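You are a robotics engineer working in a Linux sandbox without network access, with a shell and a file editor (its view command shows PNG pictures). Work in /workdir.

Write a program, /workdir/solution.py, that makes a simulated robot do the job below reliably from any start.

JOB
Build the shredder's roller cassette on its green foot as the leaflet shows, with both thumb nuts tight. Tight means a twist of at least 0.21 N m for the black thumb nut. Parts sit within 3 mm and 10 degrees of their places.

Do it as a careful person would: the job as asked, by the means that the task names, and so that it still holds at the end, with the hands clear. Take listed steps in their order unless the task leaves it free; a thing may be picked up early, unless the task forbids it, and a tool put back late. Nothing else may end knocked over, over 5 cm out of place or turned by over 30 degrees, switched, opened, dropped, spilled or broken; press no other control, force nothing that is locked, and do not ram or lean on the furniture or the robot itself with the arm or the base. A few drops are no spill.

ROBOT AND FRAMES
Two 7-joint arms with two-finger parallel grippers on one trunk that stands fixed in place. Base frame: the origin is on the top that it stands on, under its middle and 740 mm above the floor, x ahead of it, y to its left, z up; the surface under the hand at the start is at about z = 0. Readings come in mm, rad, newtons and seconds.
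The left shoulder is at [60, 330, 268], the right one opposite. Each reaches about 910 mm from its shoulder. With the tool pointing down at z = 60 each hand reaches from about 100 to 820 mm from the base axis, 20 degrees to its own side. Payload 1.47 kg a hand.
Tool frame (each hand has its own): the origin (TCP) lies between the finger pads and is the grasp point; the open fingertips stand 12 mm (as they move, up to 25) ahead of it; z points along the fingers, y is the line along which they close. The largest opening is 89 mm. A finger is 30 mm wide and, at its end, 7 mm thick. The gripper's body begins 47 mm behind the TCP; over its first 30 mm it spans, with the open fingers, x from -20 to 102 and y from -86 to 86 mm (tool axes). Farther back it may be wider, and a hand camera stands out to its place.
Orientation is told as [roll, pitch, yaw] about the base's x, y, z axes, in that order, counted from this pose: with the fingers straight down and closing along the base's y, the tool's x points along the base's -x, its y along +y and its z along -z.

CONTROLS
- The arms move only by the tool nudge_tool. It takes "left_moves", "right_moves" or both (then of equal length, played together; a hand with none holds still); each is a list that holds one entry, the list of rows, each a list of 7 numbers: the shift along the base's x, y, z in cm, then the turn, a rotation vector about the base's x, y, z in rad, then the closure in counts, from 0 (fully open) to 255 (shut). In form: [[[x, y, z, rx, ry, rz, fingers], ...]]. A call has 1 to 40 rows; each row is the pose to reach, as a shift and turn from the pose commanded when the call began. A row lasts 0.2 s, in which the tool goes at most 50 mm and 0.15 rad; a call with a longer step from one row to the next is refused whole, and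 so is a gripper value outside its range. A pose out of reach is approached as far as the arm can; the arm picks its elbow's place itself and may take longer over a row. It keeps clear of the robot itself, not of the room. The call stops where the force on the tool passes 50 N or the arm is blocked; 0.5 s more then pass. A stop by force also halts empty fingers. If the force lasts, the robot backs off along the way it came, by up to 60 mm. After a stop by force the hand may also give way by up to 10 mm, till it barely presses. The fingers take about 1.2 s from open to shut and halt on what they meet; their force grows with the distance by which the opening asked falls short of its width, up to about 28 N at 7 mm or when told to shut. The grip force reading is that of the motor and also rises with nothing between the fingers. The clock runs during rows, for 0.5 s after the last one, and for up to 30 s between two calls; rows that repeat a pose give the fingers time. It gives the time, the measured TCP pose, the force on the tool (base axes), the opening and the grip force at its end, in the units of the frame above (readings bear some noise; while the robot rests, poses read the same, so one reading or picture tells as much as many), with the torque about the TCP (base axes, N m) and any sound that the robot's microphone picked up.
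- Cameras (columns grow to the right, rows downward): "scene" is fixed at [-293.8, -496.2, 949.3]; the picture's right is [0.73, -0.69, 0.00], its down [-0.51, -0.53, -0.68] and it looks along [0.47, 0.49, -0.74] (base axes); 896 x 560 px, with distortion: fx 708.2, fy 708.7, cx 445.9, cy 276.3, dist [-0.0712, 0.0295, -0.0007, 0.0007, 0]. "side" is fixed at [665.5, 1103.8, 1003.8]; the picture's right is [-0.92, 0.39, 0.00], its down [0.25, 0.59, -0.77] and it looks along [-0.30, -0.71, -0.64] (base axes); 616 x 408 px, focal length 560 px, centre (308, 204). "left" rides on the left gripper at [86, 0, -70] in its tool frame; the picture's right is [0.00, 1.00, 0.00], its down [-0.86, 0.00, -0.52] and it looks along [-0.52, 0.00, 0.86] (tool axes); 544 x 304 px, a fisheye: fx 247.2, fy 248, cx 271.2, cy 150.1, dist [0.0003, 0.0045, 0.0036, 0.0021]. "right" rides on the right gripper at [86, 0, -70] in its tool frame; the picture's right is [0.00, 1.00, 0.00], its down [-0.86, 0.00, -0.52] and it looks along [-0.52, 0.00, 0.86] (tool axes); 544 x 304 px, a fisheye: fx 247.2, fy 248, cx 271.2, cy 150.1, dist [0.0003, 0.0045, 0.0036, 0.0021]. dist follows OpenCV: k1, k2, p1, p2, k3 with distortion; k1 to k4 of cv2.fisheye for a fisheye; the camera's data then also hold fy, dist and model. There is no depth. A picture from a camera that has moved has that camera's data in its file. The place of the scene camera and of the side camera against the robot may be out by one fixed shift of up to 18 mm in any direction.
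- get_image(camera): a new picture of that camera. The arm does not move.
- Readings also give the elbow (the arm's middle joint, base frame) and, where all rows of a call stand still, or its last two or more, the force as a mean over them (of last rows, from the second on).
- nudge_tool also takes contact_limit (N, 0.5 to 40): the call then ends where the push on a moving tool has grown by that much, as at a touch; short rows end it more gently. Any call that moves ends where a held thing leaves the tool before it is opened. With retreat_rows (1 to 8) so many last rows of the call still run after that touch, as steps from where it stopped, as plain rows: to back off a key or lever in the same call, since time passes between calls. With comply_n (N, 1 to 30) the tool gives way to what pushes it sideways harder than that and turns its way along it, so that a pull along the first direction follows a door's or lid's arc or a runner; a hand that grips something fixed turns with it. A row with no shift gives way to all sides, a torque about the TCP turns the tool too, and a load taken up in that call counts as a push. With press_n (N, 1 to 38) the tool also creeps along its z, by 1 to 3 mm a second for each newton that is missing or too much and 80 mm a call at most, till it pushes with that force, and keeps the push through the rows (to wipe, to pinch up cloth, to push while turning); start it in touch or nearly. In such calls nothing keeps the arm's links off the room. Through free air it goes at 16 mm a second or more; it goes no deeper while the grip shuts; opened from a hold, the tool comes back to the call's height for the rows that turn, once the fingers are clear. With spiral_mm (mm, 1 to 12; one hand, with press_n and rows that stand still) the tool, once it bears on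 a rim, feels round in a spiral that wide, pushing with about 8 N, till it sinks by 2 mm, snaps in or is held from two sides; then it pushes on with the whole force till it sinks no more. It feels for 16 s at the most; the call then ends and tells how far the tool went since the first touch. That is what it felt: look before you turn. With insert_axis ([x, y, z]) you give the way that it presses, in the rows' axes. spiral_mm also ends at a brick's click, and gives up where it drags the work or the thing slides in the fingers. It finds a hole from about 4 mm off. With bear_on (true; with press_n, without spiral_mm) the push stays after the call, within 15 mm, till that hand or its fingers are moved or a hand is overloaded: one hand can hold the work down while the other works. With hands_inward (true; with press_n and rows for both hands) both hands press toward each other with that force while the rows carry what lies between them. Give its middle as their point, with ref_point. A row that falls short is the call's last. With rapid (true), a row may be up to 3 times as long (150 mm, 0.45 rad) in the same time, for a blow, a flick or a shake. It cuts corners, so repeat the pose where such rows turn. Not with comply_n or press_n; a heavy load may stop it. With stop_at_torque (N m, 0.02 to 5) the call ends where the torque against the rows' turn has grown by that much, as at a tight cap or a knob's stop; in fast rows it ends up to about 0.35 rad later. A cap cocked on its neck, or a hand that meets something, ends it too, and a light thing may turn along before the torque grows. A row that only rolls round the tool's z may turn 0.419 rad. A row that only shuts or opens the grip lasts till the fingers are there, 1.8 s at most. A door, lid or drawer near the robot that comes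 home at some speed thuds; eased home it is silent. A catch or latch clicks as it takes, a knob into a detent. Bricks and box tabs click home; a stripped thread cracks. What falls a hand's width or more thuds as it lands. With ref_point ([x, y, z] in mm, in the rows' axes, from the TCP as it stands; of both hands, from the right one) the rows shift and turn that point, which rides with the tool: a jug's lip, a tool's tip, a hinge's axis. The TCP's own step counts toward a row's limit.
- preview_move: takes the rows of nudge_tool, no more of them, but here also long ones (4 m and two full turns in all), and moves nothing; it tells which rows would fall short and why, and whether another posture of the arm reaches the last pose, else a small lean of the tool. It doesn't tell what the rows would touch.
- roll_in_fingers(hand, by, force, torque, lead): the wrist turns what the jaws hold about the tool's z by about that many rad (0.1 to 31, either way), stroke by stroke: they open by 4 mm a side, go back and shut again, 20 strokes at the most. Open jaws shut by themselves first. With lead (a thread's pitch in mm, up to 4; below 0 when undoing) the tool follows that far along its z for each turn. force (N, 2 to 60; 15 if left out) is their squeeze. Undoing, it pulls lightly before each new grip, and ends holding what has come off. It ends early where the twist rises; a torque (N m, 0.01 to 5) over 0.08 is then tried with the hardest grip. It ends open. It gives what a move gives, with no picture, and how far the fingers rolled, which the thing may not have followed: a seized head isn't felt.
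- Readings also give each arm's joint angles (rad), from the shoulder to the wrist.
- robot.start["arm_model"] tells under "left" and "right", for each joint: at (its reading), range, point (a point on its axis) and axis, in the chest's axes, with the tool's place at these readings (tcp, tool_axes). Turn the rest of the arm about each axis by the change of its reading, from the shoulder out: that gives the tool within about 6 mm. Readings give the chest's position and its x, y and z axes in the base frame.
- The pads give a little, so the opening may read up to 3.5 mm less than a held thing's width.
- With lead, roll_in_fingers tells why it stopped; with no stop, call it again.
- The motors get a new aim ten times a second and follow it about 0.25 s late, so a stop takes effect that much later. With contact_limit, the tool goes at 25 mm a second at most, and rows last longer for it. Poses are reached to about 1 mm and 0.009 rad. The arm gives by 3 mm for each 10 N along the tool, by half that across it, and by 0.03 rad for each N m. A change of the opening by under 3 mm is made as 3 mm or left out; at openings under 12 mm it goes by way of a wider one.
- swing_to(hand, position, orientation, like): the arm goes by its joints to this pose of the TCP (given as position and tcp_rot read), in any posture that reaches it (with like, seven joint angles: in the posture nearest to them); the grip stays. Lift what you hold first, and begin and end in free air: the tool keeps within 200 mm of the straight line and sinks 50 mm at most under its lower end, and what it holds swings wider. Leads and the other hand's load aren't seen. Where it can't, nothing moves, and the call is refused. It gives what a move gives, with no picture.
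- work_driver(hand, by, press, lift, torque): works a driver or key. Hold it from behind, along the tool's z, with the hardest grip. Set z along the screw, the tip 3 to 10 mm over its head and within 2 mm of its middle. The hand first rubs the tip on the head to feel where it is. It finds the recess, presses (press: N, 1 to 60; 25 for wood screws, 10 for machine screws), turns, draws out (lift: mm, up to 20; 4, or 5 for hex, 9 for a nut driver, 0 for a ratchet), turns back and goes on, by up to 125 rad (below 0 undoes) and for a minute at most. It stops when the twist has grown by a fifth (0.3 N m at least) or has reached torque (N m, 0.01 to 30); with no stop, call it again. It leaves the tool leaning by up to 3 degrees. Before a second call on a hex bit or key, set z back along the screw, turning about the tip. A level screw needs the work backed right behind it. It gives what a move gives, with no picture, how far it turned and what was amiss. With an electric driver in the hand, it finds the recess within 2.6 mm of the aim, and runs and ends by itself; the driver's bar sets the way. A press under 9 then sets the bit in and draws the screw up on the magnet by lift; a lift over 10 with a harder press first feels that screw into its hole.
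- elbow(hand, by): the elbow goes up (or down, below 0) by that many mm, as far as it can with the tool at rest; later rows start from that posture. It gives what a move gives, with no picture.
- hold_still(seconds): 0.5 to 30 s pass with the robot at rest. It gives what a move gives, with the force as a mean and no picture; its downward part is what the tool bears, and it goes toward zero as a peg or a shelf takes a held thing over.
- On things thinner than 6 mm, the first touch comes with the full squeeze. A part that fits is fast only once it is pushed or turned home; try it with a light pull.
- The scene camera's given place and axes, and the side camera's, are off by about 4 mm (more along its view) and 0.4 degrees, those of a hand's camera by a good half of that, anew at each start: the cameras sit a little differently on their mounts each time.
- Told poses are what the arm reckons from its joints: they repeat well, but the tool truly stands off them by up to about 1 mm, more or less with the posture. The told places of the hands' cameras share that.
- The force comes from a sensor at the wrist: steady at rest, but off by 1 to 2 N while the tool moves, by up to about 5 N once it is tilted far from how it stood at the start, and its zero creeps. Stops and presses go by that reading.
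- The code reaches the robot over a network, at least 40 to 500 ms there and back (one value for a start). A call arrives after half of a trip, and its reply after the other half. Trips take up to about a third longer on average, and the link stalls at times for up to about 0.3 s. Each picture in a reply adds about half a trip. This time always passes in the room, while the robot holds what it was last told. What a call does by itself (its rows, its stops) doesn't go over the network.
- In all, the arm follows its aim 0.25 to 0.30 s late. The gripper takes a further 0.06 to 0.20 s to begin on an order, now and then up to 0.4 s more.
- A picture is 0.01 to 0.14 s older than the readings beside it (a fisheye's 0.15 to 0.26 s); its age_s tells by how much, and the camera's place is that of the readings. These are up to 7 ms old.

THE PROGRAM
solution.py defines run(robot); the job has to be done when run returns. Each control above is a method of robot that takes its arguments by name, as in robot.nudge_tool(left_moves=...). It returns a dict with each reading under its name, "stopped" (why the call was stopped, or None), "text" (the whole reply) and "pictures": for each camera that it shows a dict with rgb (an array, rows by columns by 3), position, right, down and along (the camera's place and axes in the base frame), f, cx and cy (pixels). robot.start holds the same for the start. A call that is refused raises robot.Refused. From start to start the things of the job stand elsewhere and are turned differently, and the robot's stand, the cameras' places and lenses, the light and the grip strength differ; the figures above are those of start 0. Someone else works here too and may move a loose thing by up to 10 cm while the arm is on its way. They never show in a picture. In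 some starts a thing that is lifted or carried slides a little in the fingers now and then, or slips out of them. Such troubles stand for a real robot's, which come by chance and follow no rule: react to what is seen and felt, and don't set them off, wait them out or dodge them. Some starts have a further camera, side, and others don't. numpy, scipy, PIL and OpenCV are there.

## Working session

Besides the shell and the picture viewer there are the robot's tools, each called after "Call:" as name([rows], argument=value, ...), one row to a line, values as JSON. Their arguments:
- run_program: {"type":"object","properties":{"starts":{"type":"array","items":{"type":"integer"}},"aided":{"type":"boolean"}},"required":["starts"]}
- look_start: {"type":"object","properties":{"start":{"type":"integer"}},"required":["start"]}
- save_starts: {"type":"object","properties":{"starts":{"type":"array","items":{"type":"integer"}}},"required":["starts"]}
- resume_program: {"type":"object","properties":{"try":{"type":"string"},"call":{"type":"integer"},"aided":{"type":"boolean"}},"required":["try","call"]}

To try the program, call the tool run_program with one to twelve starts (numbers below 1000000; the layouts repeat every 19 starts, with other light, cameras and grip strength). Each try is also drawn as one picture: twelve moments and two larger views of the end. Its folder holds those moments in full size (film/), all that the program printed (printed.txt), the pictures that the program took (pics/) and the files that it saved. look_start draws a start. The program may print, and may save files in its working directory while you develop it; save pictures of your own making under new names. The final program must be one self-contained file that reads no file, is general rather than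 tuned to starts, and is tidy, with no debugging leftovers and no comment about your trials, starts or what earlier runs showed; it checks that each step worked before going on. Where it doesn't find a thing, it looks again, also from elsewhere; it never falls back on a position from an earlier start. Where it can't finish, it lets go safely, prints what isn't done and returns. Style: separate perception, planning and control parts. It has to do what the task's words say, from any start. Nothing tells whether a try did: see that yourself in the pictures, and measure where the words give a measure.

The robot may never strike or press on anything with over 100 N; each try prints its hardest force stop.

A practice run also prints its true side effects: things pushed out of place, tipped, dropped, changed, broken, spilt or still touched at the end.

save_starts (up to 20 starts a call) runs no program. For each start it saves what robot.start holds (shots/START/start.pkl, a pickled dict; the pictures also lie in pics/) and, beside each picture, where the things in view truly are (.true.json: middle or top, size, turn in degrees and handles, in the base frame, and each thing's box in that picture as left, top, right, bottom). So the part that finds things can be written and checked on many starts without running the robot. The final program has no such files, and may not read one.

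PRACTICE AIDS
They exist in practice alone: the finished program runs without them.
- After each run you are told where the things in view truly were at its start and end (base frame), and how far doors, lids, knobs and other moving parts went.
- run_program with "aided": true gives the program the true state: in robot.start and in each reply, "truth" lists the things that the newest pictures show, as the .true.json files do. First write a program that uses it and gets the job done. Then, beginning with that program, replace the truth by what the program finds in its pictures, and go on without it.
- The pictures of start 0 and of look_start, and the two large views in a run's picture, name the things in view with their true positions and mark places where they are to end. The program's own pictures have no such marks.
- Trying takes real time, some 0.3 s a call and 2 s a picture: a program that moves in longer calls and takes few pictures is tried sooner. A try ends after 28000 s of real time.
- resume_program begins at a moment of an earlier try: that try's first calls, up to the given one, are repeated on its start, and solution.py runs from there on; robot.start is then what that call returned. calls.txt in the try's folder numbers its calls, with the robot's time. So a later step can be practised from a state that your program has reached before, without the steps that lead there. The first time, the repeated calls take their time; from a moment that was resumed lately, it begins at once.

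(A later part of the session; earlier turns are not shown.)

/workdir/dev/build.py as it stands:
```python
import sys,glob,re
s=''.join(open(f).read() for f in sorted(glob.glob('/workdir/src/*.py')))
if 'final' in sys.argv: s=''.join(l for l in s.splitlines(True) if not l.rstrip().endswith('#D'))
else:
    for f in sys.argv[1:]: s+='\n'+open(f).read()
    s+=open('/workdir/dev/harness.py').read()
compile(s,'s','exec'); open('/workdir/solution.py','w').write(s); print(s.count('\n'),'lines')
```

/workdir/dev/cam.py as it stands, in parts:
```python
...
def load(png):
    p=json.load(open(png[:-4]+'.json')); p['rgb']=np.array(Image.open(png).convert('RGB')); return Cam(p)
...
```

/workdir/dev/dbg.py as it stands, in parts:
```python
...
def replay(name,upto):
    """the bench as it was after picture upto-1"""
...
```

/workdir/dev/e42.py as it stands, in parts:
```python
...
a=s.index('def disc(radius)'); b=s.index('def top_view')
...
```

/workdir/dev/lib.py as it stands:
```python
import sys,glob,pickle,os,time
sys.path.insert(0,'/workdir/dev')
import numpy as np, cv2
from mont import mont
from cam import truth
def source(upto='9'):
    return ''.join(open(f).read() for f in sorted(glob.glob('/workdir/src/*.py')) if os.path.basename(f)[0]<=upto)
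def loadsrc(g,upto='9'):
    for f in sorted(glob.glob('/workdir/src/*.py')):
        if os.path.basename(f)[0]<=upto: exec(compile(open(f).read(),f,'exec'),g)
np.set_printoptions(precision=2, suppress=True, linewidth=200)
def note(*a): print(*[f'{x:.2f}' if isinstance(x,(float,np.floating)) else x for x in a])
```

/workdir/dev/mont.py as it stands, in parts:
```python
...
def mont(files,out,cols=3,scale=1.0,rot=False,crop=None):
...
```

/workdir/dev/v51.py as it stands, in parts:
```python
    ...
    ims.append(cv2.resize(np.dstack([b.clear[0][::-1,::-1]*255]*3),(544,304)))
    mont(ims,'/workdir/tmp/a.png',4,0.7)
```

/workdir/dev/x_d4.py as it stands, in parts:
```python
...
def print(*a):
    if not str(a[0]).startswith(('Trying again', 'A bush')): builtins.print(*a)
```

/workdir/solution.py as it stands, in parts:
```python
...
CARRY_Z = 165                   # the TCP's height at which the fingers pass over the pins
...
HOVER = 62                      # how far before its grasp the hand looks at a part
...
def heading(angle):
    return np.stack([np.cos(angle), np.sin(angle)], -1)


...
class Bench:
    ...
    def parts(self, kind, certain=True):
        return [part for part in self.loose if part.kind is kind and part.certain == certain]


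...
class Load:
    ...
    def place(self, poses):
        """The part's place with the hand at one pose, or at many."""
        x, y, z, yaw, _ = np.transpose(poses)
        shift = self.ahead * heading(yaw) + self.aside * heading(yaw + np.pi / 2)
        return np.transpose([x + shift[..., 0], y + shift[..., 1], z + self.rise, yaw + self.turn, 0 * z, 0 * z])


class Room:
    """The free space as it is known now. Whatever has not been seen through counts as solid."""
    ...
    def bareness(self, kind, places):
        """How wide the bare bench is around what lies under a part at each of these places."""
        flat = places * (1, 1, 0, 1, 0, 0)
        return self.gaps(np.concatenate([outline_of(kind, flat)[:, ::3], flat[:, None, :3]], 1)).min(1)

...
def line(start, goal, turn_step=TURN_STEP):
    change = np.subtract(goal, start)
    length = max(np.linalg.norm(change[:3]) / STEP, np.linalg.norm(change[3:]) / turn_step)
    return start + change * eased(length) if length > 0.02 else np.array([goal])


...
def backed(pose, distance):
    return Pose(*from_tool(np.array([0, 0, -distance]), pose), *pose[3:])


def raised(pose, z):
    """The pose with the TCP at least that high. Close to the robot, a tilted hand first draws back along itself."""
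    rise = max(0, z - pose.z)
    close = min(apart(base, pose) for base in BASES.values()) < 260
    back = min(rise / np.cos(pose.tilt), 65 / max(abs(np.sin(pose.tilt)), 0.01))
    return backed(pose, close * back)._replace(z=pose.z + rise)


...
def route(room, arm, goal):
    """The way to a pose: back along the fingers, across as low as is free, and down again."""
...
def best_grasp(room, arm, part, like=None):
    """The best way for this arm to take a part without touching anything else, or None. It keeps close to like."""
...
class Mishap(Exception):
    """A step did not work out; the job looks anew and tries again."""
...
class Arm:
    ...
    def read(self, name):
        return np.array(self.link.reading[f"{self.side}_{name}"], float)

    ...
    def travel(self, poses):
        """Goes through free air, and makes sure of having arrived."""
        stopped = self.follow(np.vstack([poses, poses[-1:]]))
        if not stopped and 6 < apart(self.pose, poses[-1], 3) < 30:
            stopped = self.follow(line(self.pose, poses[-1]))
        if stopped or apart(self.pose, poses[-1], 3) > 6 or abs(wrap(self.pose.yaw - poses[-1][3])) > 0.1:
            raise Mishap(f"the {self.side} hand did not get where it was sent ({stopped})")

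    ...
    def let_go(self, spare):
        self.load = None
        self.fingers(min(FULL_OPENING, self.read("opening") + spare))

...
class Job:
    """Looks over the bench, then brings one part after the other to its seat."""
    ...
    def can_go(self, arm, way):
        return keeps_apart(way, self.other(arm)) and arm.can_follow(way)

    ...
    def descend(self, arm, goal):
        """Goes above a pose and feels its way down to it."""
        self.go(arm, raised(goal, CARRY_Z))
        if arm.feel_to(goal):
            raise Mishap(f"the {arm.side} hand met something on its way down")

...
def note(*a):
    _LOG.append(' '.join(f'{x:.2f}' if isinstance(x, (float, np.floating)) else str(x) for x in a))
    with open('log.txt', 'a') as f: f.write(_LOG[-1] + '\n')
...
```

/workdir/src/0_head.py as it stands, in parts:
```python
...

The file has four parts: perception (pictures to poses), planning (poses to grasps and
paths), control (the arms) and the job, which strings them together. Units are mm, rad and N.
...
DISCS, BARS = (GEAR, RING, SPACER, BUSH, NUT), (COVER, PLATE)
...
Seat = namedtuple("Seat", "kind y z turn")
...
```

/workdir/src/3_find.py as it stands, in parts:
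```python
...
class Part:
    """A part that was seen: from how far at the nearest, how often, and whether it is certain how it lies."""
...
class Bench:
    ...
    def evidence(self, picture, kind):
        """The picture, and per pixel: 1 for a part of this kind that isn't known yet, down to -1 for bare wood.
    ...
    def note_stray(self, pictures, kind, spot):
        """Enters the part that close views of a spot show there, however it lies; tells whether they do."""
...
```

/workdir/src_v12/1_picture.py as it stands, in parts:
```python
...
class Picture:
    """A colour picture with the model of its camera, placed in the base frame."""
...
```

```bash
cd /workdir && head -40 tmp/v56.txt | cut -c1-220
```

```text
  stray gear [421.49 369.02  16.6 ] 0.50/0/0 0.44/11/27 0.44/15/175 0.44/11/28 0.44/11/28
  level? [0.7  0.98]
  stray gear [421.49 369.02  16.6 ] 0.50/0/0 0.44/11/27 0.44/15/175 0.44/11/28 0.44/11/28
  level? [0.7  0.98]
  stray gear [439.34 145.98  17.33] 0.49/0/0 0.45/12/180 0.44/12/30 0.44/12/30 0.41/12/30
  level? [0.7  0.98]
  stray gear [439.34 145.98  17.33] 0.49/0/0 0.45/12/180 0.44/12/30 0.44/12/30 0.41/12/30
  level? [0.7  0.98]
  stray gear [442.85 333.88  19.83] 0.49/0/0 0.45/8/20 0.45/12/180 0.44/8/20 0.44/10/26
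  level? [0.7  0.97]
  stray gear [442.85 333.88  19.83] 0.49/0/0 0.45/8/20 0.45/12/180 0.44/8/20 0.44/10/26
  level? [0.7  0.97]
  stray gear [384.69 216.21  16.53] 0.54/0/0 0.49/12/180 0.48/10/25 0.48/9/22 0.47/11/27
  level? [0.7  0.97]
  stray gear [384.69 216.21  16.53] 0.54/0/0 0.49/12/180 0.48/10/25 0.48/9/22 0.47/11/27
  level? [0.7  0.97]
  stray gear [201.79 515.95  16.36] 0.48/0/0 0.44/12/180 0.43/11/27 0.43/11/27 0.42/9/21
  level? [0.7  0.98]
  stray gear [201.79 515.95  16.36] 0.48/0/0 0.44/12/180 0.43/11/27 0.43/11/27 0.42/9/21
  level? [0.7  0.98]
  stray gear [516.84 259.83  17.44] 0.54/-0/0 0.49/12/180 0.48/12/30 0.48/12/30 0.48/12/30
  level? [0.7  0.98]
  stray gear [516.84 259.83  17.44] 0.54/-0/0 0.49/12/180 0.48/12/30 0.48/12/30 0.48/12/30
  level? [0.7  0.98]
  stray gear [457.69 242.    17.95] 0.57/-0/0 0.52/12/180 0.50/13/32 0.50/13/32 0.49/13/32
  level? [0.7  0.98]
  stray gear [457.69 242.    17.95] 0.57/-0/0 0.52/12/180 0.50/13/32 0.50/13/32 0.49/13/32
  level? [0.7  0.98]
  stray gear [406.31 403.79  15.6 ] 0.44/0/0 0.39/14/176 0.38/8/19 0.38/10/25 0.38/10/25
  level? [0.7  0.98]
  stray gear [406.31 403.79  15.6 ] 0.44/0/0 0.39/14/176 0.38/8/19 0.38/10/25 0.38/10/25
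  level? [0.7  0.98]
  stray gear [433.1  292.21  18.5 ] 0.54/-0/0 0.49/12/179 0.48/14/34 0.48/14/34 0.48/14/34
  level? [0.7  0.58]
  stray gear [433.1  292.21  18.5 ] 0.54/-0/0 0.49/12/179 0.48/14/34 0.48/14/34 0.48/14/34
  level? [0.7  0.58]
  stray gear [368.26 473.01  15.64] 0.42/0/0 0.38/12/180 0.37/8/19 0.37/10/25 0.37/10/25
  level? [0.7  0.99]
  stray gear [368.26 473.01  15.64] 0.42/0/0 0.38/12/180 0.37/8/19 0.37/10/25 0.37/10/25
  level? [0.7  0.99]
```

```bash
cd /workdir && grep -v "^  stray\|^  level" tmp/v56.txt | head -30 | cut -c1-220
```

```text
real	10m53.569s
user	20m39.510s
sys	0m40.432s
```

```bash
cd /workdir && python3 - <<'E'
import pickle,numpy as np
R=pickle.load(open('tmp/v56.pkl','rb'))
print(len(R),'found then',sum(r[3] is not None for r in R),'old',sum(r[4] is not None for r in R),'new',sum(r[5] is not None for r in R))
for r in R:
    if (r[4] is None)!=(r[5] is None) or r[4] is not None and np.linalg.norm(r[4][:3]-r[5][:3])>4 or (r[3] is None)!=(r[5] is None): print(*r[:3],*[None if x is None else np.round(x,1).tolist() for x in r[3:]])
E
tail -5 tmp/v56.txt | cut -c1-200; grep -c . tmp/v56.txt; grep -n "found then" tmp/v56.txt | cut -c1-200
```

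```text
522 found then 415 old 412 new 412
068_start1020 03 end plate [447.5, -186.4, 0.0, -0.1, 0.0, 0.0] None None
069_start1028 20 thumb nut [410.7, 768.6, 13.6, 0.0, 1.5, -0.0] None None
069_start1028 21 thumb nut [423.9, 769.3, 1.6, 0.0, 0.2, 0.0] None None
  stray bush 522 found then 415 old 412 new 412

real	10m53.569s
user	20m39.510s
sys	0m40.432s
1452
1449:  stray bush 522 found then 415 old 412 new 412
```

```bash
cd /workdir/dev && cat > v57.py <<'E'
from dbg import *
K={k.name:k for k in DISCS+BARS}; ims=[]
for run,cs in (('069_start1028',(20,21)),('068_start1020',(3,))):
    r,b0=replay(run,24)
    for n in cs:
        c=pickle.load(open(f'/workdir/runs/{run}/case{n:02d}.pkl','rb')); ps=[]
        for q in c['pictures']:
            p=Picture.__new__(Picture); p.__dict__.update(q); p.smooth=q['rgb'].astype(np.float32); ps.append(p)
        kind=K[c['kind']]; b=copy.copy(b0); b.foot=c['foot']
        print(run,n,c['spot'],len(ps),[(k,p[:2].round()) for k,p in c['loose'] if k==kind.name])
        b.loose=[Part(K[k],p,250,2,certain=k!=kind.name) for k,p in c['loose']]; b.built={Seat(K[k],i,p[2],0):Part(K[k],p) for i,(k,p) in enumerate(c['built'])}
        for p in ps[:2]: ims+=[p.smooth.astype(np.uint8),np.dstack([((b.evidence(p,kind)[1]+1)*120).astype(np.uint8)]*3)]
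        print(b.note_stray(ps,kind,c['spot']),b.loose[-1].place)
mont(ims,'/workdir/tmp/a.png',4,0.6)
E
python3 v57.py 2>&1 | cut -c1-220
```

```text
069_start1028 20 [414.66 756.09  10.  ] 3 [('thumb nut', array([519., -86.])), ('thumb nut', array([337.,  73.])), ('thumb nut', array([729., 402.]))]
False [747.47 472.61   0.    -0.31   0.     0.  ]
069_start1028 21 [418.13 759.72  10.  ] 3 [('thumb nut', array([519., -86.])), ('thumb nut', array([337.,  73.])), ('thumb nut', array([729., 402.])), ('thumb nut', array([411., 769.])), ('thumb nut', array([734., 358.])
False [734.28 357.6    0.    -0.     0.     0.  ]
068_start1020 3 [ 445.73 -185.67    0.      3.07    0.      0.  ] 4 [('end plate', array([ 452., -143.])), ('end plate', array([ 446., -186.]))]
  stray end plate [ 448.44 -187.43   20.81] 0.88/0/0 0.88/0/0 0.88/0/0 0.88/0/0 0.88/0/0
  level? [0.7  0.88]
True [ 447.55 -186.32    0.     -0.07    0.      0.  ]
```

View /workdir/tmp/a.png

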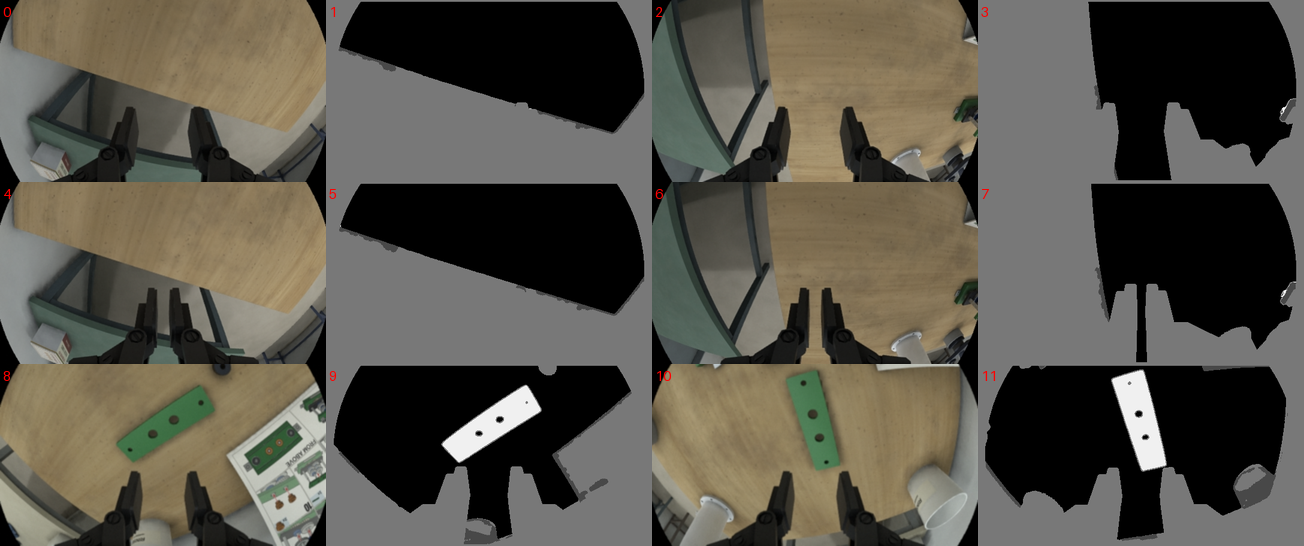

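```bash
cd /workdir && cat > dev/x_moved.py <<'E'
# practice only: the last part of each kind is believed up to 10 cm from where it lies
_close_in = Job.close_in; _done = set()
def _ci(self, part, grasp):
    kind, arm = part.kind, grasp.arm
    if kind not in _done and len(self.bench.parts(kind)) == 1 and part.flat:
        _done.add(kind); rng = np.random.default_rng(int(self.link.reading['time'] * 10))
        for _ in range(25):
            fake = Part(kind, part.place + np.r_[rng.uniform(60, 100) * heading(rng.uniform(0, 6.28)), 0, 0, 0, 0], np.inf, 0)
            room = Room(self.bench)
            if Room(self.bench, without=part).bareness(kind, fake.place[None])[0] < 5: continue
            g = best_grasp(room, arm, fake)
            if g and self.can_go(arm, route(room, arm, backed(g.pose, HOVER))):
                arm.opening = g.opening; self.descend(arm, backed(g.pose, HOVER))
                self.bench.loose = [p for p in self.bench.loose if p is not part] + [fake]
                note('MOVED', kind.name, part.place[:2], fake.place[:2], self.link.reading['time'])
                raise Mishap('(practice)')
    return _close_in(self, part, grasp)
Job.close_in = _ci
Job.screw_down = lambda self, arm, seat: None
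Job.tighten = lambda self, arm, seat: (arm.let_go(10), arm.travel(line(arm.pose, raised(arm.pose, CARRY_Z))))
import builtins
def print(*a):
    if not str(a[0]).startswith(('Trying again', 'A bush')): builtins.print(*a)
E
cp -r src src_v13; python3 dev/build.py dev/x_moved.py; python3 -c "import ast;ast.parse(open('solution.py').read())"
```

```text
2064 lines
```

Call:
run_program(starts=[1036,1037,1038,1039,1040,1042,1045,1046], aided=true)

```text
start 1036: the program ran to its end; ended at 1655 s after 1015 calls; force stops 0; side effects: none; picture: runs/072_start1036/film.png
truly, at the start (base frame, mm): cream gear middle [151.0, 70.0, 6.0], turned 124.0 degrees; cream gear middle [229.0, 359.0, 6.0], turned 5.0 degrees; black gear cover middle [201.0, -104.0, 4.0], turned -119.0 degrees; ribbed steel ring middle [155.0, 205.0, 6.0], turned 115.0 degrees; blue spacer middle [219.0, -277.0, 6.0], turned 132.0 degrees; ribbed steel ring middle [338.0, 331.0, 6.0], turned -165.0 degrees; blue spacer middle [378.0, 248.0, 6.0], turned 159.0 degrees; ribbed steel ring middle [448.0, 239.0, 6.0], turned -72.0 degrees; blue spacer middle [235.0, -342.0, 6.0], turned -123.0 degrees; ribbed steel ring middle [301.0, 465.0, 6.0], turned -144.0 degrees; blue spacer middle [380.0, 83.0, 6.0], turned -116.0 degrees; ribbed steel ring middle [171.0, 528.0, 6.0], turned 152.0 degrees; blue spacer middle [327.0, -134.0, 6.0], turned -85.0 degrees; green end plate middle [410.0, -173.0, 5.0], turned 75.0 degrees; bronze bush middle [412.0, 148.0, 9.0], turned -176.0 degrees; bronze bush middle [474.0, 49.0, 9.0], turned 146.0 degrees
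truly, at the end (base frame, mm): cream gear middle [280.0, 172.0, 24.0], turned 150.0 degrees; cream gear middle [280.0, 128.0, 24.0], turned 39.0 degrees; black gear cover middle [280.0, 150.0, 35.0], turned -90.0 degrees; ribbed steel ring middle [280.0, 172.0, 89.0], turned 147.0 degrees; ribbed steel ring middle [280.0, 128.0, 56.0], turned 159.0 degrees; blue spacer middle [280.0, 128.0, 67.0], turned 100.0 degrees; ribbed steel ring middle [280.0, 128.0, 78.0], turned -21.0 degrees; ribbed steel ring middle [280.0, 172.0, 45.0], turned 150.0 degrees; blue spacer middle [280.0, 172.0, 56.0], turned -117.0 degrees; ribbed steel ring middle [280.0, 172.0, 67.0], turned 90.0 degrees; blue spacer middle [280.0, 127.0, 45.0], turned -87.0 degrees; green end plate middle [280.0, 150.0, 101.0], turned 90.0 degrees; bronze bush middle [280.0, 172.0, 106.0], turned 119.0 degrees; bronze bush middle [280.0, 128.0, 106.0], turned -163.0 degrees; black thumb nut middle [280.0, 75.0, 123.0], turned -41.0 degrees; black thumb nut middle [280.0, 225.0, 123.0], turned 86.0 degrees
The cassette is built and both thumb nuts are tight.
sim 1655 s, real 1091 s, cpu 97 s, 1015 calls, 201 pics

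start 1037: the program ran to its end; ended at 1225 s after 726 calls; force stops 0; side effects: none; picture: runs/072_start1037/film.png
truly, at the start (base frame, mm): cream gear middle [271.0, -39.0, 6.0], turned 114.0 degrees; cream gear middle [135.0, -163.0, 6.0], turned 34.0 degrees; black gear cover middle [175.0, -514.0, 4.0], turned 28.0 degrees; ribbed steel ring middle [139.0, -5.0, 6.0], turned 100.0 degrees; blue spacer middle [487.0, -200.0, 6.0], turned -95.0 degrees; ribbed steel ring middle [457.0, -347.0, 6.0], turned -172.0 degrees; blue spacer middle [180.0, -266.0, 6.0], turned 87.0 degrees; ribbed steel ring middle [235.0, 66.0, 6.0], turned 78.0 degrees; blue spacer middle [337.0, -616.0, 6.0], turned -77.0 degrees; ribbed steel ring middle [367.0, 69.0, 6.0], turned -13.0 degrees; blue spacer middle [280.0, -677.0, 6.0], turned 103.0 degrees; ribbed steel ring middle [612.0, 40.0, 6.0], turned -172.0 degrees; blue spacer middle [167.0, -347.0, 6.0], turned 34.0 degrees; green end plate middle [459.0, -592.0, 5.0], turned -108.0 degrees; bronze bush middle [334.0, -505.0, 9.0], turned -150.0 degrees; bronze bush middle [442.0, -38.0, 9.0], turned 74.0 degrees
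truly, at the end (base frame, mm): cream gear middle [330.0, -228.0, 24.0], turned 150.0 degrees; cream gear middle [330.0, -272.0, 24.0], turned 39.0 degrees; black gear cover middle [330.0, -250.0, 35.0], turned 90.0 degrees; ribbed steel ring middle [330.0, -272.0, 78.0], turned -138.0 degrees; blue spacer middle [330.0, -272.0, 67.0], turned -84.0 degrees; ribbed steel ring middle [330.0, -272.0, 56.0], turned -139.0 degrees; blue spacer middle [330.0, -228.0, 78.0], turned 96.0 degrees; ribbed steel ring middle [330.0, -228.0, 67.0], turned 91.0 degrees; ribbed steel ring middle [330.0, -228.0, 45.0], turned -31.0 degrees; ribbed steel ring middle [432.0, 230.0, 6.0], turned -161.0 degrees; blue spacer middle [167.0, -347.0, 6.0], turned 34.0 degrees; green end plate middle [459.0, -592.0, 5.0], turned -108.0 degrees; bronze bush middle [334.0, -505.0, 9.0], turned -150.0 degrees; bronze bush middle [442.0, -38.0, 9.0], turned 74.0 degrees; black thumb nut middle [284.0, -411.0, 9.0], turned 64.0 degrees; black thumb nut middle [505.0, 63.0, 9.0], turned -65.0 degrees
Not done, as the ring could not be seated. Still to be fitted: ring, spacer, end plate, bush, bush, thumb nut, thumb nut.
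sim 1224 s, real 800 s, cpu 78 s, 726 calls, 137 pics

start 1038: the program ran to its end; ended at 1306 s after 711 calls; force stops 0; side effects: none; picture: runs/072_start1038/film.png
truly, at the start (base frame, mm): cream gear middle [498.0, 121.0, 6.0], turned -84.0 degrees; cream gear middle [251.0, 391.0, 6.0], turned 151.0 degrees; black gear cover middle [137.0, -132.0, 4.0], turned -103.0 degrees; ribbed steel ring middle [404.0, 423.0, 6.0], turned -82.0 degrees; blue spacer middle [227.0, -2.0, 6.0], turned 167.0 degrees; ribbed steel ring middle [94.0, 228.0, 6.0], turned 54.0 degrees; blue spacer middle [261.0, -257.0, 6.0], turned -159.0 degrees; ribbed steel ring middle [557.0, 409.0, 6.0], turned -81.0 degrees; blue spacer middle [367.0, -385.0, 6.0], turned -158.0 degrees; ribbed steel ring middle [234.0, 247.0, 6.0], turned 104.0 degrees; blue spacer middle [288.0, -315.0, 6.0], turned 138.0 degrees; ribbed steel ring middle [417.0, 270.0, 6.0], turned 125.0 degrees; blue spacer middle [401.0, -216.0, 6.0], turned 63.0 degrees; green end plate middle [457.0, -83.0, 5.0], turned 61.0 degrees; bronze bush middle [422.0, 101.0, 9.0], turned 30.0 degrees; bronze bush middle [302.0, -111.0, 9.0], turned 90.0 degrees
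truly, at the end (base frame, mm): cream gear middle [330.0, 72.0, 24.0], turned -31.0 degrees; cream gear middle [330.0, 28.0, 24.0], turned 99.0 degrees; black gear cover middle [330.0, 50.0, 35.0], turned -90.0 degrees; ribbed steel ring middle [330.0, 72.0, 67.0], turned -89.0 degrees; blue spacer middle [330.0, 28.0, 45.0], turned 165.0 degrees; ribbed steel ring middle [330.0, 72.0, 89.0], turned 89.0 degrees; blue spacer middle [329.0, 28.0, 89.0], turned -165.0 degrees; ribbed steel ring middle [330.0, 28.0, 56.0], turned -80.0 degrees; blue spacer middle [330.0, 28.0, 67.0], turned -143.0 degrees; ribbed steel ring middle [330.0, 28.0, 78.0], turned 99.0 degrees; blue spacer middle [330.0, 71.0, 78.0], turned 137.0 degrees; ribbed steel ring middle [330.0, 72.0, 45.0], turned 90.0 degrees; blue spacer middle [330.0, 72.0, 56.0], turned 77.0 degrees; green end plate middle [330.0, 50.0, 101.0], turned 90.0 degrees; bronze bush middle [330.0, 28.0, 106.0], turned -60.0 degrees; bronze bush middle [330.0, 72.0, 106.0], turned 60.0 degrees
The cassette is built and both thumb nuts are tight.
sim 1306 s, real 849 s, cpu 76 s, 711 calls, 132 pics

start 1039: the program ran to its end; ended at 1470 s after 778 calls; force stops 0; side effects: none; picture: runs/072_start1039/film.png
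truly, at the start (base frame, mm): cream gear middle [446.0, 65.0, 6.0], turned -172.0 degrees; cream gear middle [152.0, 454.0, 6.0], turned -161.0 degrees; black gear cover middle [111.0, -73.0, 4.0], turned 94.0 degrees; ribbed steel ring middle [304.0, 293.0, 6.0], turned -122.0 degrees; blue spacer middle [510.0, -372.0, 6.0], turned 26.0 degrees; ribbed steel ring middle [219.0, 150.0, 6.0], turned -20.0 degrees; blue spacer middle [324.0, -330.0, 6.0], turned -68.0 degrees; ribbed steel ring middle [231.0, 26.0, 6.0], turned 136.0 degrees; blue spacer middle [517.0, -184.0, 6.0], turned -60.0 degrees; ribbed steel ring middle [354.0, 538.0, 6.0], turned 81.0 degrees; blue spacer middle [434.0, 133.0, 6.0], turned 148.0 degrees; ribbed steel ring middle [517.0, 359.0, 6.0], turned -77.0 degrees; blue spacer middle [290.0, -128.0, 6.0], turned 86.0 degrees; green end plate middle [448.0, -187.0, 5.0], turned 86.0 degrees; bronze bush middle [278.0, 440.0, 9.0], turned -170.0 degrees; bronze bush middle [465.0, 210.0, 9.0], turned 54.0 degrees
truly, at the end (base frame, mm): cream gear middle [330.0, 122.0, 24.0], turned -150.0 degrees; cream gear middle [330.0, 78.0, 24.0], turned 100.0 degrees; black gear cover middle [330.0, 100.0, 35.0], turned 90.0 degrees; ribbed steel ring middle [330.0, 78.0, 78.0], turned -139.0 degrees; blue spacer middle [330.0, 122.0, 78.0], turned 42.0 degrees; ribbed steel ring middle [330.0, 122.0, 67.0], turned -30.0 degrees; blue spacer middle [330.0, 78.0, 45.0], turned -54.0 degrees; ribbed steel ring middle [330.0, 122.0, 45.0], turned 151.0 degrees; blue spacer middle [330.0, 77.0, 89.0], turned -120.0 degrees; ribbed steel ring middle [330.0, 78.0, 56.0], turned 40.0 degrees; blue spacer middle [330.0, 122.0, 56.0], turned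 149.0 degrees; ribbed steel ring middle [330.0, 122.0, 89.0], turned 150.0 degrees; blue spacer middle [330.0, 78.0, 67.0], turned 71.0 degrees; green end plate middle [330.0, 100.0, 101.0], turned 90.0 degrees; bronze bush middle [330.0, 78.0, 106.0], turned -20.0 degrees; bronze bush middle [330.0, 122.0, 106.0], turned 55.0 degrees
The cassette is built and both thumb nuts are tight.
sim 1470 s, real 944 s, cpu 78 s, 778 calls, 150 pics

start 1040: the program ran to its end; ended at 1474 s after 872 calls; force stops 0; side effects: none; picture: runs/072_start1040/film.png
truly, at the start (base frame, mm): cream gear middle [135.0, 202.0, 6.0], turned -95.0 degrees; cream gear middle [369.0, 450.0, 6.0], turned -138.0 degrees; black gear cover middle [313.0, -76.0, 4.0], turned -79.0 degrees; ribbed steel ring middle [483.0, 284.0, 6.0], turned -80.0 degrees; blue spacer middle [110.0, 38.0, 6.0], turned -177.0 degrees; ribbed steel ring middle [315.0, 325.0, 6.0], turned 44.0 degrees; blue spacer middle [167.0, 93.0, 6.0], turned 24.0 degrees; ribbed steel ring middle [252.0, 419.0, 6.0], turned 160.0 degrees; blue spacer middle [358.0, -296.0, 6.0], turned -88.0 degrees; ribbed steel ring middle [475.0, 550.0, 6.0], turned -144.0 degrees; blue spacer middle [134.0, -146.0, 6.0], turned 4.0 degrees; ribbed steel ring middle [484.0, 463.0, 6.0], turned -3.0 degrees; blue spacer middle [229.0, -246.0, 6.0], turned -173.0 degrees; green end plate middle [561.0, -140.0, 5.0], turned 24.0 degrees; bronze bush middle [249.0, 151.0, 9.0], turned 146.0 degrees; bronze bush middle [498.0, 375.0, 9.0], turned -12.0 degrees
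truly, at the end (base frame, mm): cream gear middle [330.0, 128.0, 24.0], turned -79.0 degrees; cream gear middle [330.0, 172.0, 24.0], turned 150.0 degrees; black gear cover middle [330.0, 150.0, 35.0], turned -90.0 degrees; ribbed steel ring middle [330.0, 128.0, 78.0], turned -19.0 degrees; blue spacer middle [330.0, 127.0, 89.0], turned -167.0 degrees; ribbed steel ring middle [330.0, 172.0, 67.0], turned 29.0 degrees; blue spacer middle [329.0, 128.0, 45.0], turned 23.0 degrees; ribbed steel ring middle [330.0, 172.0, 89.0], turned 90.0 degrees; ribbed steel ring middle [330.0, 172.0, 45.0], turned -149.0 degrees; blue spacer middle [330.0, 127.0, 67.0], turned 4.0 degrees; ribbed steel ring middle [330.0, 128.0, 56.0], turned -21.0 degrees; blue spacer middle [330.0, 172.0, 78.0], turned -175.0 degrees; green end plate middle [330.0, 150.0, 101.0], turned 90.0 degrees; bronze bush middle [330.0, 128.0, 106.0], turned 134.0 degrees; bronze bush middle [330.0, 172.0, 106.0], turned -28.0 degrees; black thumb nut middle [330.0, 225.0, 123.0], turned -120.0 degrees
The cassette is built and both thumb nuts are tight.
sim 1474 s, real 962 s, cpu 91 s, 872 calls, 161 pics

start 1042: the program ran to its end; ended at 1617 s after 909 calls; force stops 0; side effects: none; picture: runs/072_start1042/film.png
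truly, at the start (base frame, mm): cream gear middle [137.0, 35.0, 6.0], turned 174.0 degrees; cream gear middle [167.0, 350.0, 6.0], turned 36.0 degrees; black gear cover middle [196.0, -297.0, 4.0], turned -73.0 degrees; ribbed steel ring middle [115.0, 476.0, 6.0], turned -121.0 degrees; blue spacer middle [452.0, -79.0, 6.0], turned -21.0 degrees; ribbed steel ring middle [322.0, 281.0, 6.0], turned 173.0 degrees; blue spacer middle [383.0, -92.0, 6.0], turned -23.0 degrees; ribbed steel ring middle [486.0, 418.0, 6.0], turned 166.0 degrees; blue spacer middle [244.0, -80.0, 6.0], turned 174.0 degrees; ribbed steel ring middle [306.0, 424.0, 6.0], turned 68.0 degrees; blue spacer middle [215.0, -142.0, 6.0], turned 17.0 degrees; ribbed steel ring middle [85.0, 169.0, 6.0], turned -34.0 degrees; blue spacer middle [374.0, -34.0, 6.0], turned 125.0 degrees; green end plate middle [417.0, -290.0, 5.0], turned 132.0 degrees; bronze bush middle [401.0, 145.0, 9.0], turned 77.0 degrees; bronze bush middle [355.0, 535.0, 9.0], turned -117.0 degrees
truly, at the end (base frame, mm): cream gear middle [280.0, 122.0, 24.0], turned 91.0 degrees; cream gear middle [280.0, 78.0, 24.0], turned 40.0 degrees; black gear cover middle [280.0, 100.0, 35.0], turned 90.0 degrees; ribbed steel ring middle [280.0, 78.0, 78.0], turned 99.0 degrees; blue spacer middle [280.0, 77.0, 67.0], turned 10.0 degrees; ribbed steel ring middle [280.0, 78.0, 56.0], turned 160.0 degrees; blue spacer middle [280.0, 122.0, 56.0], turned -22.0 degrees; ribbed steel ring middle [280.0, 122.0, 67.0], turned -151.0 degrees; blue spacer middle [280.0, 79.0, 89.0], turned 174.0 degrees; ribbed steel ring middle [280.0, 122.0, 45.0], turned 30.0 degrees; blue spacer middle [280.0, 122.0, 78.0], turned 17.0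 degrees; ribbed steel ring middle [280.0, 122.0, 89.0], turned -150.0 degrees; blue spacer middle [280.0, 78.0, 45.0], turned 121.0 degrees; green end plate middle [280.0, 100.0, 101.0], turned -90.0 degrees; bronze bush middle [280.0, 122.0, 106.0], turned 77.0 degrees; bronze bush middle [280.0, 78.0, 106.0], turned -108.0 degrees
The cassette is built and both thumb nuts are tight.
sim 1617 s, real 1047 s, cpu 84 s, 909 calls, 170 pics

start 1045: the program ran to its end; ended at 1261 s after 742 calls; force stops 0; side effects: none; picture: runs/072_start1045/film.png
truly, at the start (base frame, mm): cream gear middle [85.0, 229.0, 6.0], turned -28.0 degrees; cream gear middle [221.0, 192.0, 6.0], turned 31.0 degrees; black gear cover middle [328.0, -205.0, 4.0], turned 63.0 degrees; ribbed steel ring middle [348.0, 259.0, 6.0], turned 106.0 degrees; blue spacer middle [406.0, -399.0, 6.0], turned 70.0 degrees; ribbed steel ring middle [490.0, 148.0, 6.0], turned -27.0 degrees; blue spacer middle [209.0, 62.0, 6.0], turned 166.0 degrees; ribbed steel ring middle [386.0, 449.0, 6.0], turned 128.0 degrees; blue spacer middle [498.0, -25.0, 6.0], turned 37.0 degrees; ribbed steel ring middle [318.0, 161.0, 6.0], turned 164.0 degrees; blue spacer middle [395.0, -346.0, 6.0], turned -3.0 degrees; ribbed steel ring middle [590.0, 296.0, 6.0], turned -157.0 degrees; blue spacer middle [184.0, -323.0, 6.0], turned -58.0 degrees; green end plate middle [555.0, -322.0, 5.0], turned -67.0 degrees; bronze bush middle [248.0, 7.0, 9.0], turned 155.0 degrees; bronze bush middle [503.0, 242.0, 9.0], turned 34.0 degrees
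truly, at the end (base frame, mm): cream gear middle [330.0, -22.0, 24.0], turned 40.0 degrees; cream gear middle [330.0, 22.0, 24.0], turned 30.0 degrees; black gear cover middle [330.0, 0.0, 35.0], turned 90.0 degrees; ribbed steel ring middle [330.0, 22.0, 45.0], turned 86.0 degrees; blue spacer middle [330.0, -22.0, 67.0], turned 75.0 degrees; ribbed steel ring middle [330.0, -22.0, 78.0], turned 41.0 degrees; blue spacer middle [330.0, -23.0, 45.0], turned 145.0 degrees; ribbed steel ring middle [330.0, -22.0, 56.0], turned 99.0 degrees; blue spacer middle [331.0, 22.0, 78.0], turned 126.0 degrees; ribbed steel ring middle [330.0, 22.0, 67.0], turned 87.0 degrees; blue spacer middle [330.0, 22.0, 56.0], turned 0.0 degrees; ribbed steel ring middle [330.0, 22.0, 89.0], turned -151.0 degrees; blue spacer middle [330.0, -22.0, 89.0], turned -42.0 degrees; green end plate middle [330.0, 0.0, 101.0], turned -90.0 degrees; bronze bush middle [330.0, -22.0, 106.0], turned 79.0 degrees; bronze bush middle [330.0, 22.0, 106.0], turned 33.0 degrees
The cassette is built and both thumb nuts are tight.
sim 1261 s, real 858 s, cpu 74 s, 742 calls, 138 pics

start 1046: the program ran to its end; ended at 1293 s after 792 calls; force stops 0; side effects: none; picture: runs/072_start1046/film.png
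truly, at the start (base frame, mm): cream gear middle [376.0, 214.0, 6.0], turned 78.0 degrees; cream gear middle [242.0, 281.0, 6.0], turned -6.0 degrees; black gear cover middle [361.0, -234.0, 4.0], turned 51.0 degrees; ribbed steel ring middle [339.0, 303.0, 6.0], turned 16.0 degrees; blue spacer middle [508.0, -23.0, 6.0], turned 115.0 degrees; ribbed steel ring middle [415.0, 55.0, 6.0], turned -178.0 degrees; blue spacer middle [287.0, -94.0, 6.0], turned 172.0 degrees; ribbed steel ring middle [266.0, 394.0, 6.0], turned -53.0 degrees; blue spacer middle [384.0, -73.0, 6.0], turned -112.0 degrees; ribbed steel ring middle [214.0, 158.0, 6.0], turned 73.0 degrees; blue spacer middle [495.0, -206.0, 6.0], turned -100.0 degrees; ribbed steel ring middle [428.0, 306.0, 6.0], turned 82.0 degrees; blue spacer middle [229.0, -161.0, 6.0], turned -25.0 degrees; green end plate middle [304.0, -457.0, 5.0], turned 105.0 degrees; bronze bush middle [447.0, 469.0, 9.0], turned 170.0 degrees; bronze bush middle [232.0, 64.0, 9.0], turned -48.0 degrees
truly, at the end (base frame, mm): cream gear middle [330.0, 72.0, 24.0], turned 90.0 degrees; cream gear middle [330.0, 28.0, 24.0], turned -20.0 degrees; black gear cover middle [330.0, 50.0, 35.0], turned 90.0 degrees; ribbed steel ring middle [330.0, 28.0, 56.0], turned -81.0 degrees; blue spacer middle [330.0, 28.0, 89.0], turned 108.0 degrees; ribbed steel ring middle [330.0, 72.0, 45.0], turned -90.0 degrees; blue spacer middle [330.0, 72.0, 56.0], turned -158.0 degrees; ribbed steel ring middle [330.0, 72.0, 88.0], turned 150.0 degrees; blue spacer middle [330.0, 28.0, 67.0], turned -168.0 degrees; ribbed steel ring middle [330.0, 28.0, 78.0], turned 38.0 degrees; blue spacer middle [330.0, 72.0, 78.0], turned -101.0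 degrees; ribbed steel ring middle [330.0, 72.0, 67.0], turned 89.0 degrees; blue spacer middle [330.0, 28.0, 45.0], turned -25.0 degrees; green end plate middle [330.0, 50.0, 101.0], turned 90.0 degrees; bronze bush middle [330.0, 72.0, 106.0], turned 135.0 degrees; bronze bush middle [330.0, 28.0, 106.0], turned -107.0 degrees
The cassette is built and both thumb nuts are tight.
sim 1293 s, real 886 s, cpu 83 s, 792 calls, 163 pics
```

```bash
cd /workdir && L=runs/072_start1037/log.txt; n=$(grep -n "MOVED ring" $L | cut -d: -f1); tail -n +$((n-3)) $L | grep -v "    pic\|elbow\|truth" | head -60 | cut -c1-260; grep "gauge" $L | cut -c1-120
```

```text
  on pins 1 0.94 0.85 [ 0.22 -0.32  0.21] -0.08
STEP ring 22 83 695.80
MOVED ring [608.68  42.35] [547.14 -20.42] 706.40
PRINT Trying again, as (practice).
STEP ring 22 83 706.40
  rise [547.1  -21.5   84.3   -1.49   0.01] [547.1  -21.5  165.    -1.49   0.01]
  stray ring [611.48  40.    19.14] 0.92/0/0 0.83/13/177 0.81/8/18 0.76/12/25 0.75/12/25
  level? [0.7  0.97]
  STRAY ring [611.77  39.42   0.     0.15   0.     0.  ]
    preview right hand would fall short: row 3, 4, 5 (row 3: the arm is stretched; short by 20.0 mm and 0.0 rad; another posture of the arm reaches the last pose)
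    preview right hand would fall short: row 3, 4 (row 3: the arm is stretched; short by 31.0 mm and 0.0 rad; another posture of the arm reaches the last pose)
    preview right hand would fall short: row 3, 4 (row 3: the arm is stretched; short by 31.0 mm and 0.0 rad; another posture of the arm reaches the last pose)
    preview right hand would fall short: row 3, 4 (row 3: the arm is stretched; short by 20.0 mm and 0.0 rad; another posture of the arm reaches the last pose)
    preview right hand would fall short: row 3, 4 (row 3: the arm is stretched; short by 20.0 mm and 0.0 rad; another posture of the arm reaches the last pose)
    preview right hand would fall short: row 3 (row 3: the arm is stretched; short by 31.0 mm and 0.0 rad; another posture of the arm reaches the last pose)
    preview right hand would fall short: row 3 (row 3: the arm is stretched; short by 31.0 mm and 0.0 rad; another posture of the arm reaches the last pose)
    preview right hand would fall short: row 3, 4 (row 3: the arm is stretched; short by 20.0 mm and 0.0 rad; another posture of the arm reaches the last pose)
    preview right hand would fall short: row 3 (row 3: the arm is stretched; short by 31.0 mm and 0.0 rad; another posture of the arm reaches the last pose)
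    preview right hand would fall short: row 3, 4 (row 3: the arm is stretched; short by 20.0 mm and 0.0 rad; another posture of the arm reaches the last pose)
  parked right True [ 438.4 -296.7]
  closer [612.42  41.24   0.     0.12   0.     0.  ] [612.42  41.24  23.22   2.74   0.  ] 71 3.90
  grip 54.8 26.1 [-0.22  0.06  0.38  0.   -0.01]
PRINT Trying again, as there is no way for the ring.
STEP ring 22 83 769.80
    stop 436 stopped in row 10 (left hand): the force on the tool changed by as much as was asked; the commanded pose now lies on the row's line, as far along as the tool got
  rise [563.5  147.    23.6    2.88  -0.  ] [563.5  147.   165.     2.88  -0.  ]
  rise [563.8  147.5  165.1    2.88  -0.  ] [563.8  147.5  165.1    2.88  -0.  ]
  stray ring [563.33 146.1   18.58] 0.94/0/0 0.87/11/180 0.83/9/20 0.80/10/22 0.74/14/30
  level? [0.7  0.98]
  STRAY ring [563.37 146.5    0.     0.27   0.     0.  ]
  closer [563.66 146.28   0.     0.25   0.     0.  ] [563.66 146.28  23.22   1.56   0.  ] 71 1.36
  grip 55.2 24.9 [ 0.14 -0.48  0.68 -0.    0.  ]
PRINT Trying again, as there is no way for the ring.
STEP ring 22 83 826.70
    stop 473 stopped in row 10 (left hand): the force on the tool changed by as much as was asked; the commanded pose now lies on the row's line, as far along as the tool got
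  rise [585.7  138.9   23.6    1.56   0.  ] [585.7  138.9  165.     1.56   0.  ]
  rise [585.3  138.8  164.9    1.56   0.  ] [585.3  138.8  165.     1.56   0.  ]
  stray ring [585.08 138.93  18.6 ] 0.94/0/0 0.87/7/15 0.86/7/15 0.86/12/178 0.77/12/27
  level? [0.7  0.99]
  STRAY ring [585.14 139.32   0.     0.27   0.     0.  ]
  closer [585.52 139.15   0.     0.28   0.     0.  ] [585.52 139.15  23.22   1.59   0.  ] 71 1.33
  grip 54.8 24.6 [-0.32 -0.15  0.18 -0.   -0.  ]
PRINT Trying again, as there is no way for the ring.
STEP ring 22 83 882.20
    stop 509 stopped in row 10 (left hand): the force on the tool changed by as much as was asked; the commanded pose now lies on the row's line, as far along as the tool got
  rise [576.8  191.5   23.6    1.67  -0.  ] [576.8  191.5  165.     1.67  -0.  ]
  rise [576.4  191.2  164.6    1.67   0.  ] [576.4  191.2  165.     1.67   0.  ]
  stray ring [576.45 191.5   18.45] 0.94/-0/0 0.91/3/5 0.86/12/178 0.77/12/25 0.77/12/24
  level? [0.7  0.97]
  STRAY ring [576.31 191.58   0.     0.37   0.     0.  ]
  closer [576.74 191.36   0.     0.34   0.     0.  ] [576.74 191.36  23.22   1.65   0.  ] 71 1.38
  grip 54.8 25.3 [ 0.26 -0.06 -0.02 -0.   -0.  ]
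PRINT Trying again, as there is no way for the ring.
STEP ring 22 83 936.60
    stop 544 stopped in row 10 (left hand): the force on the tool changed by as much as was asked; the commanded pose now lies on the row's line, as far along as the tool got
  rise [552.5  198.4   23.4    1.65  -0.  ] [552.5  198.4  165.     1.65  -0.  ]
  rise [552.6  198.5  164.7    1.65   0.  ] [552.6  198.5  165.     1.65   0.  ]
  stray ring [552.09 198.36  18.22] 0.93/0/0 0.86/12/179 0.79/11/22 0.78/11/24 0.74/13/28
  level? [0.7  0.97]
  STRAY ring [552.05 198.33   0.     0.32   0.     0.  ]
gauge right [ 330.06 -250.78] -0.07 [-0.34 -0.14 -1.45 -0.58 -0.02 -0.07] 0.85 4
gauge left [ 331.03 -249.2 ] -0.12 [-1.06 -0.88 -3.87  0.11 -0.19 -0.38] 0.83 4
```

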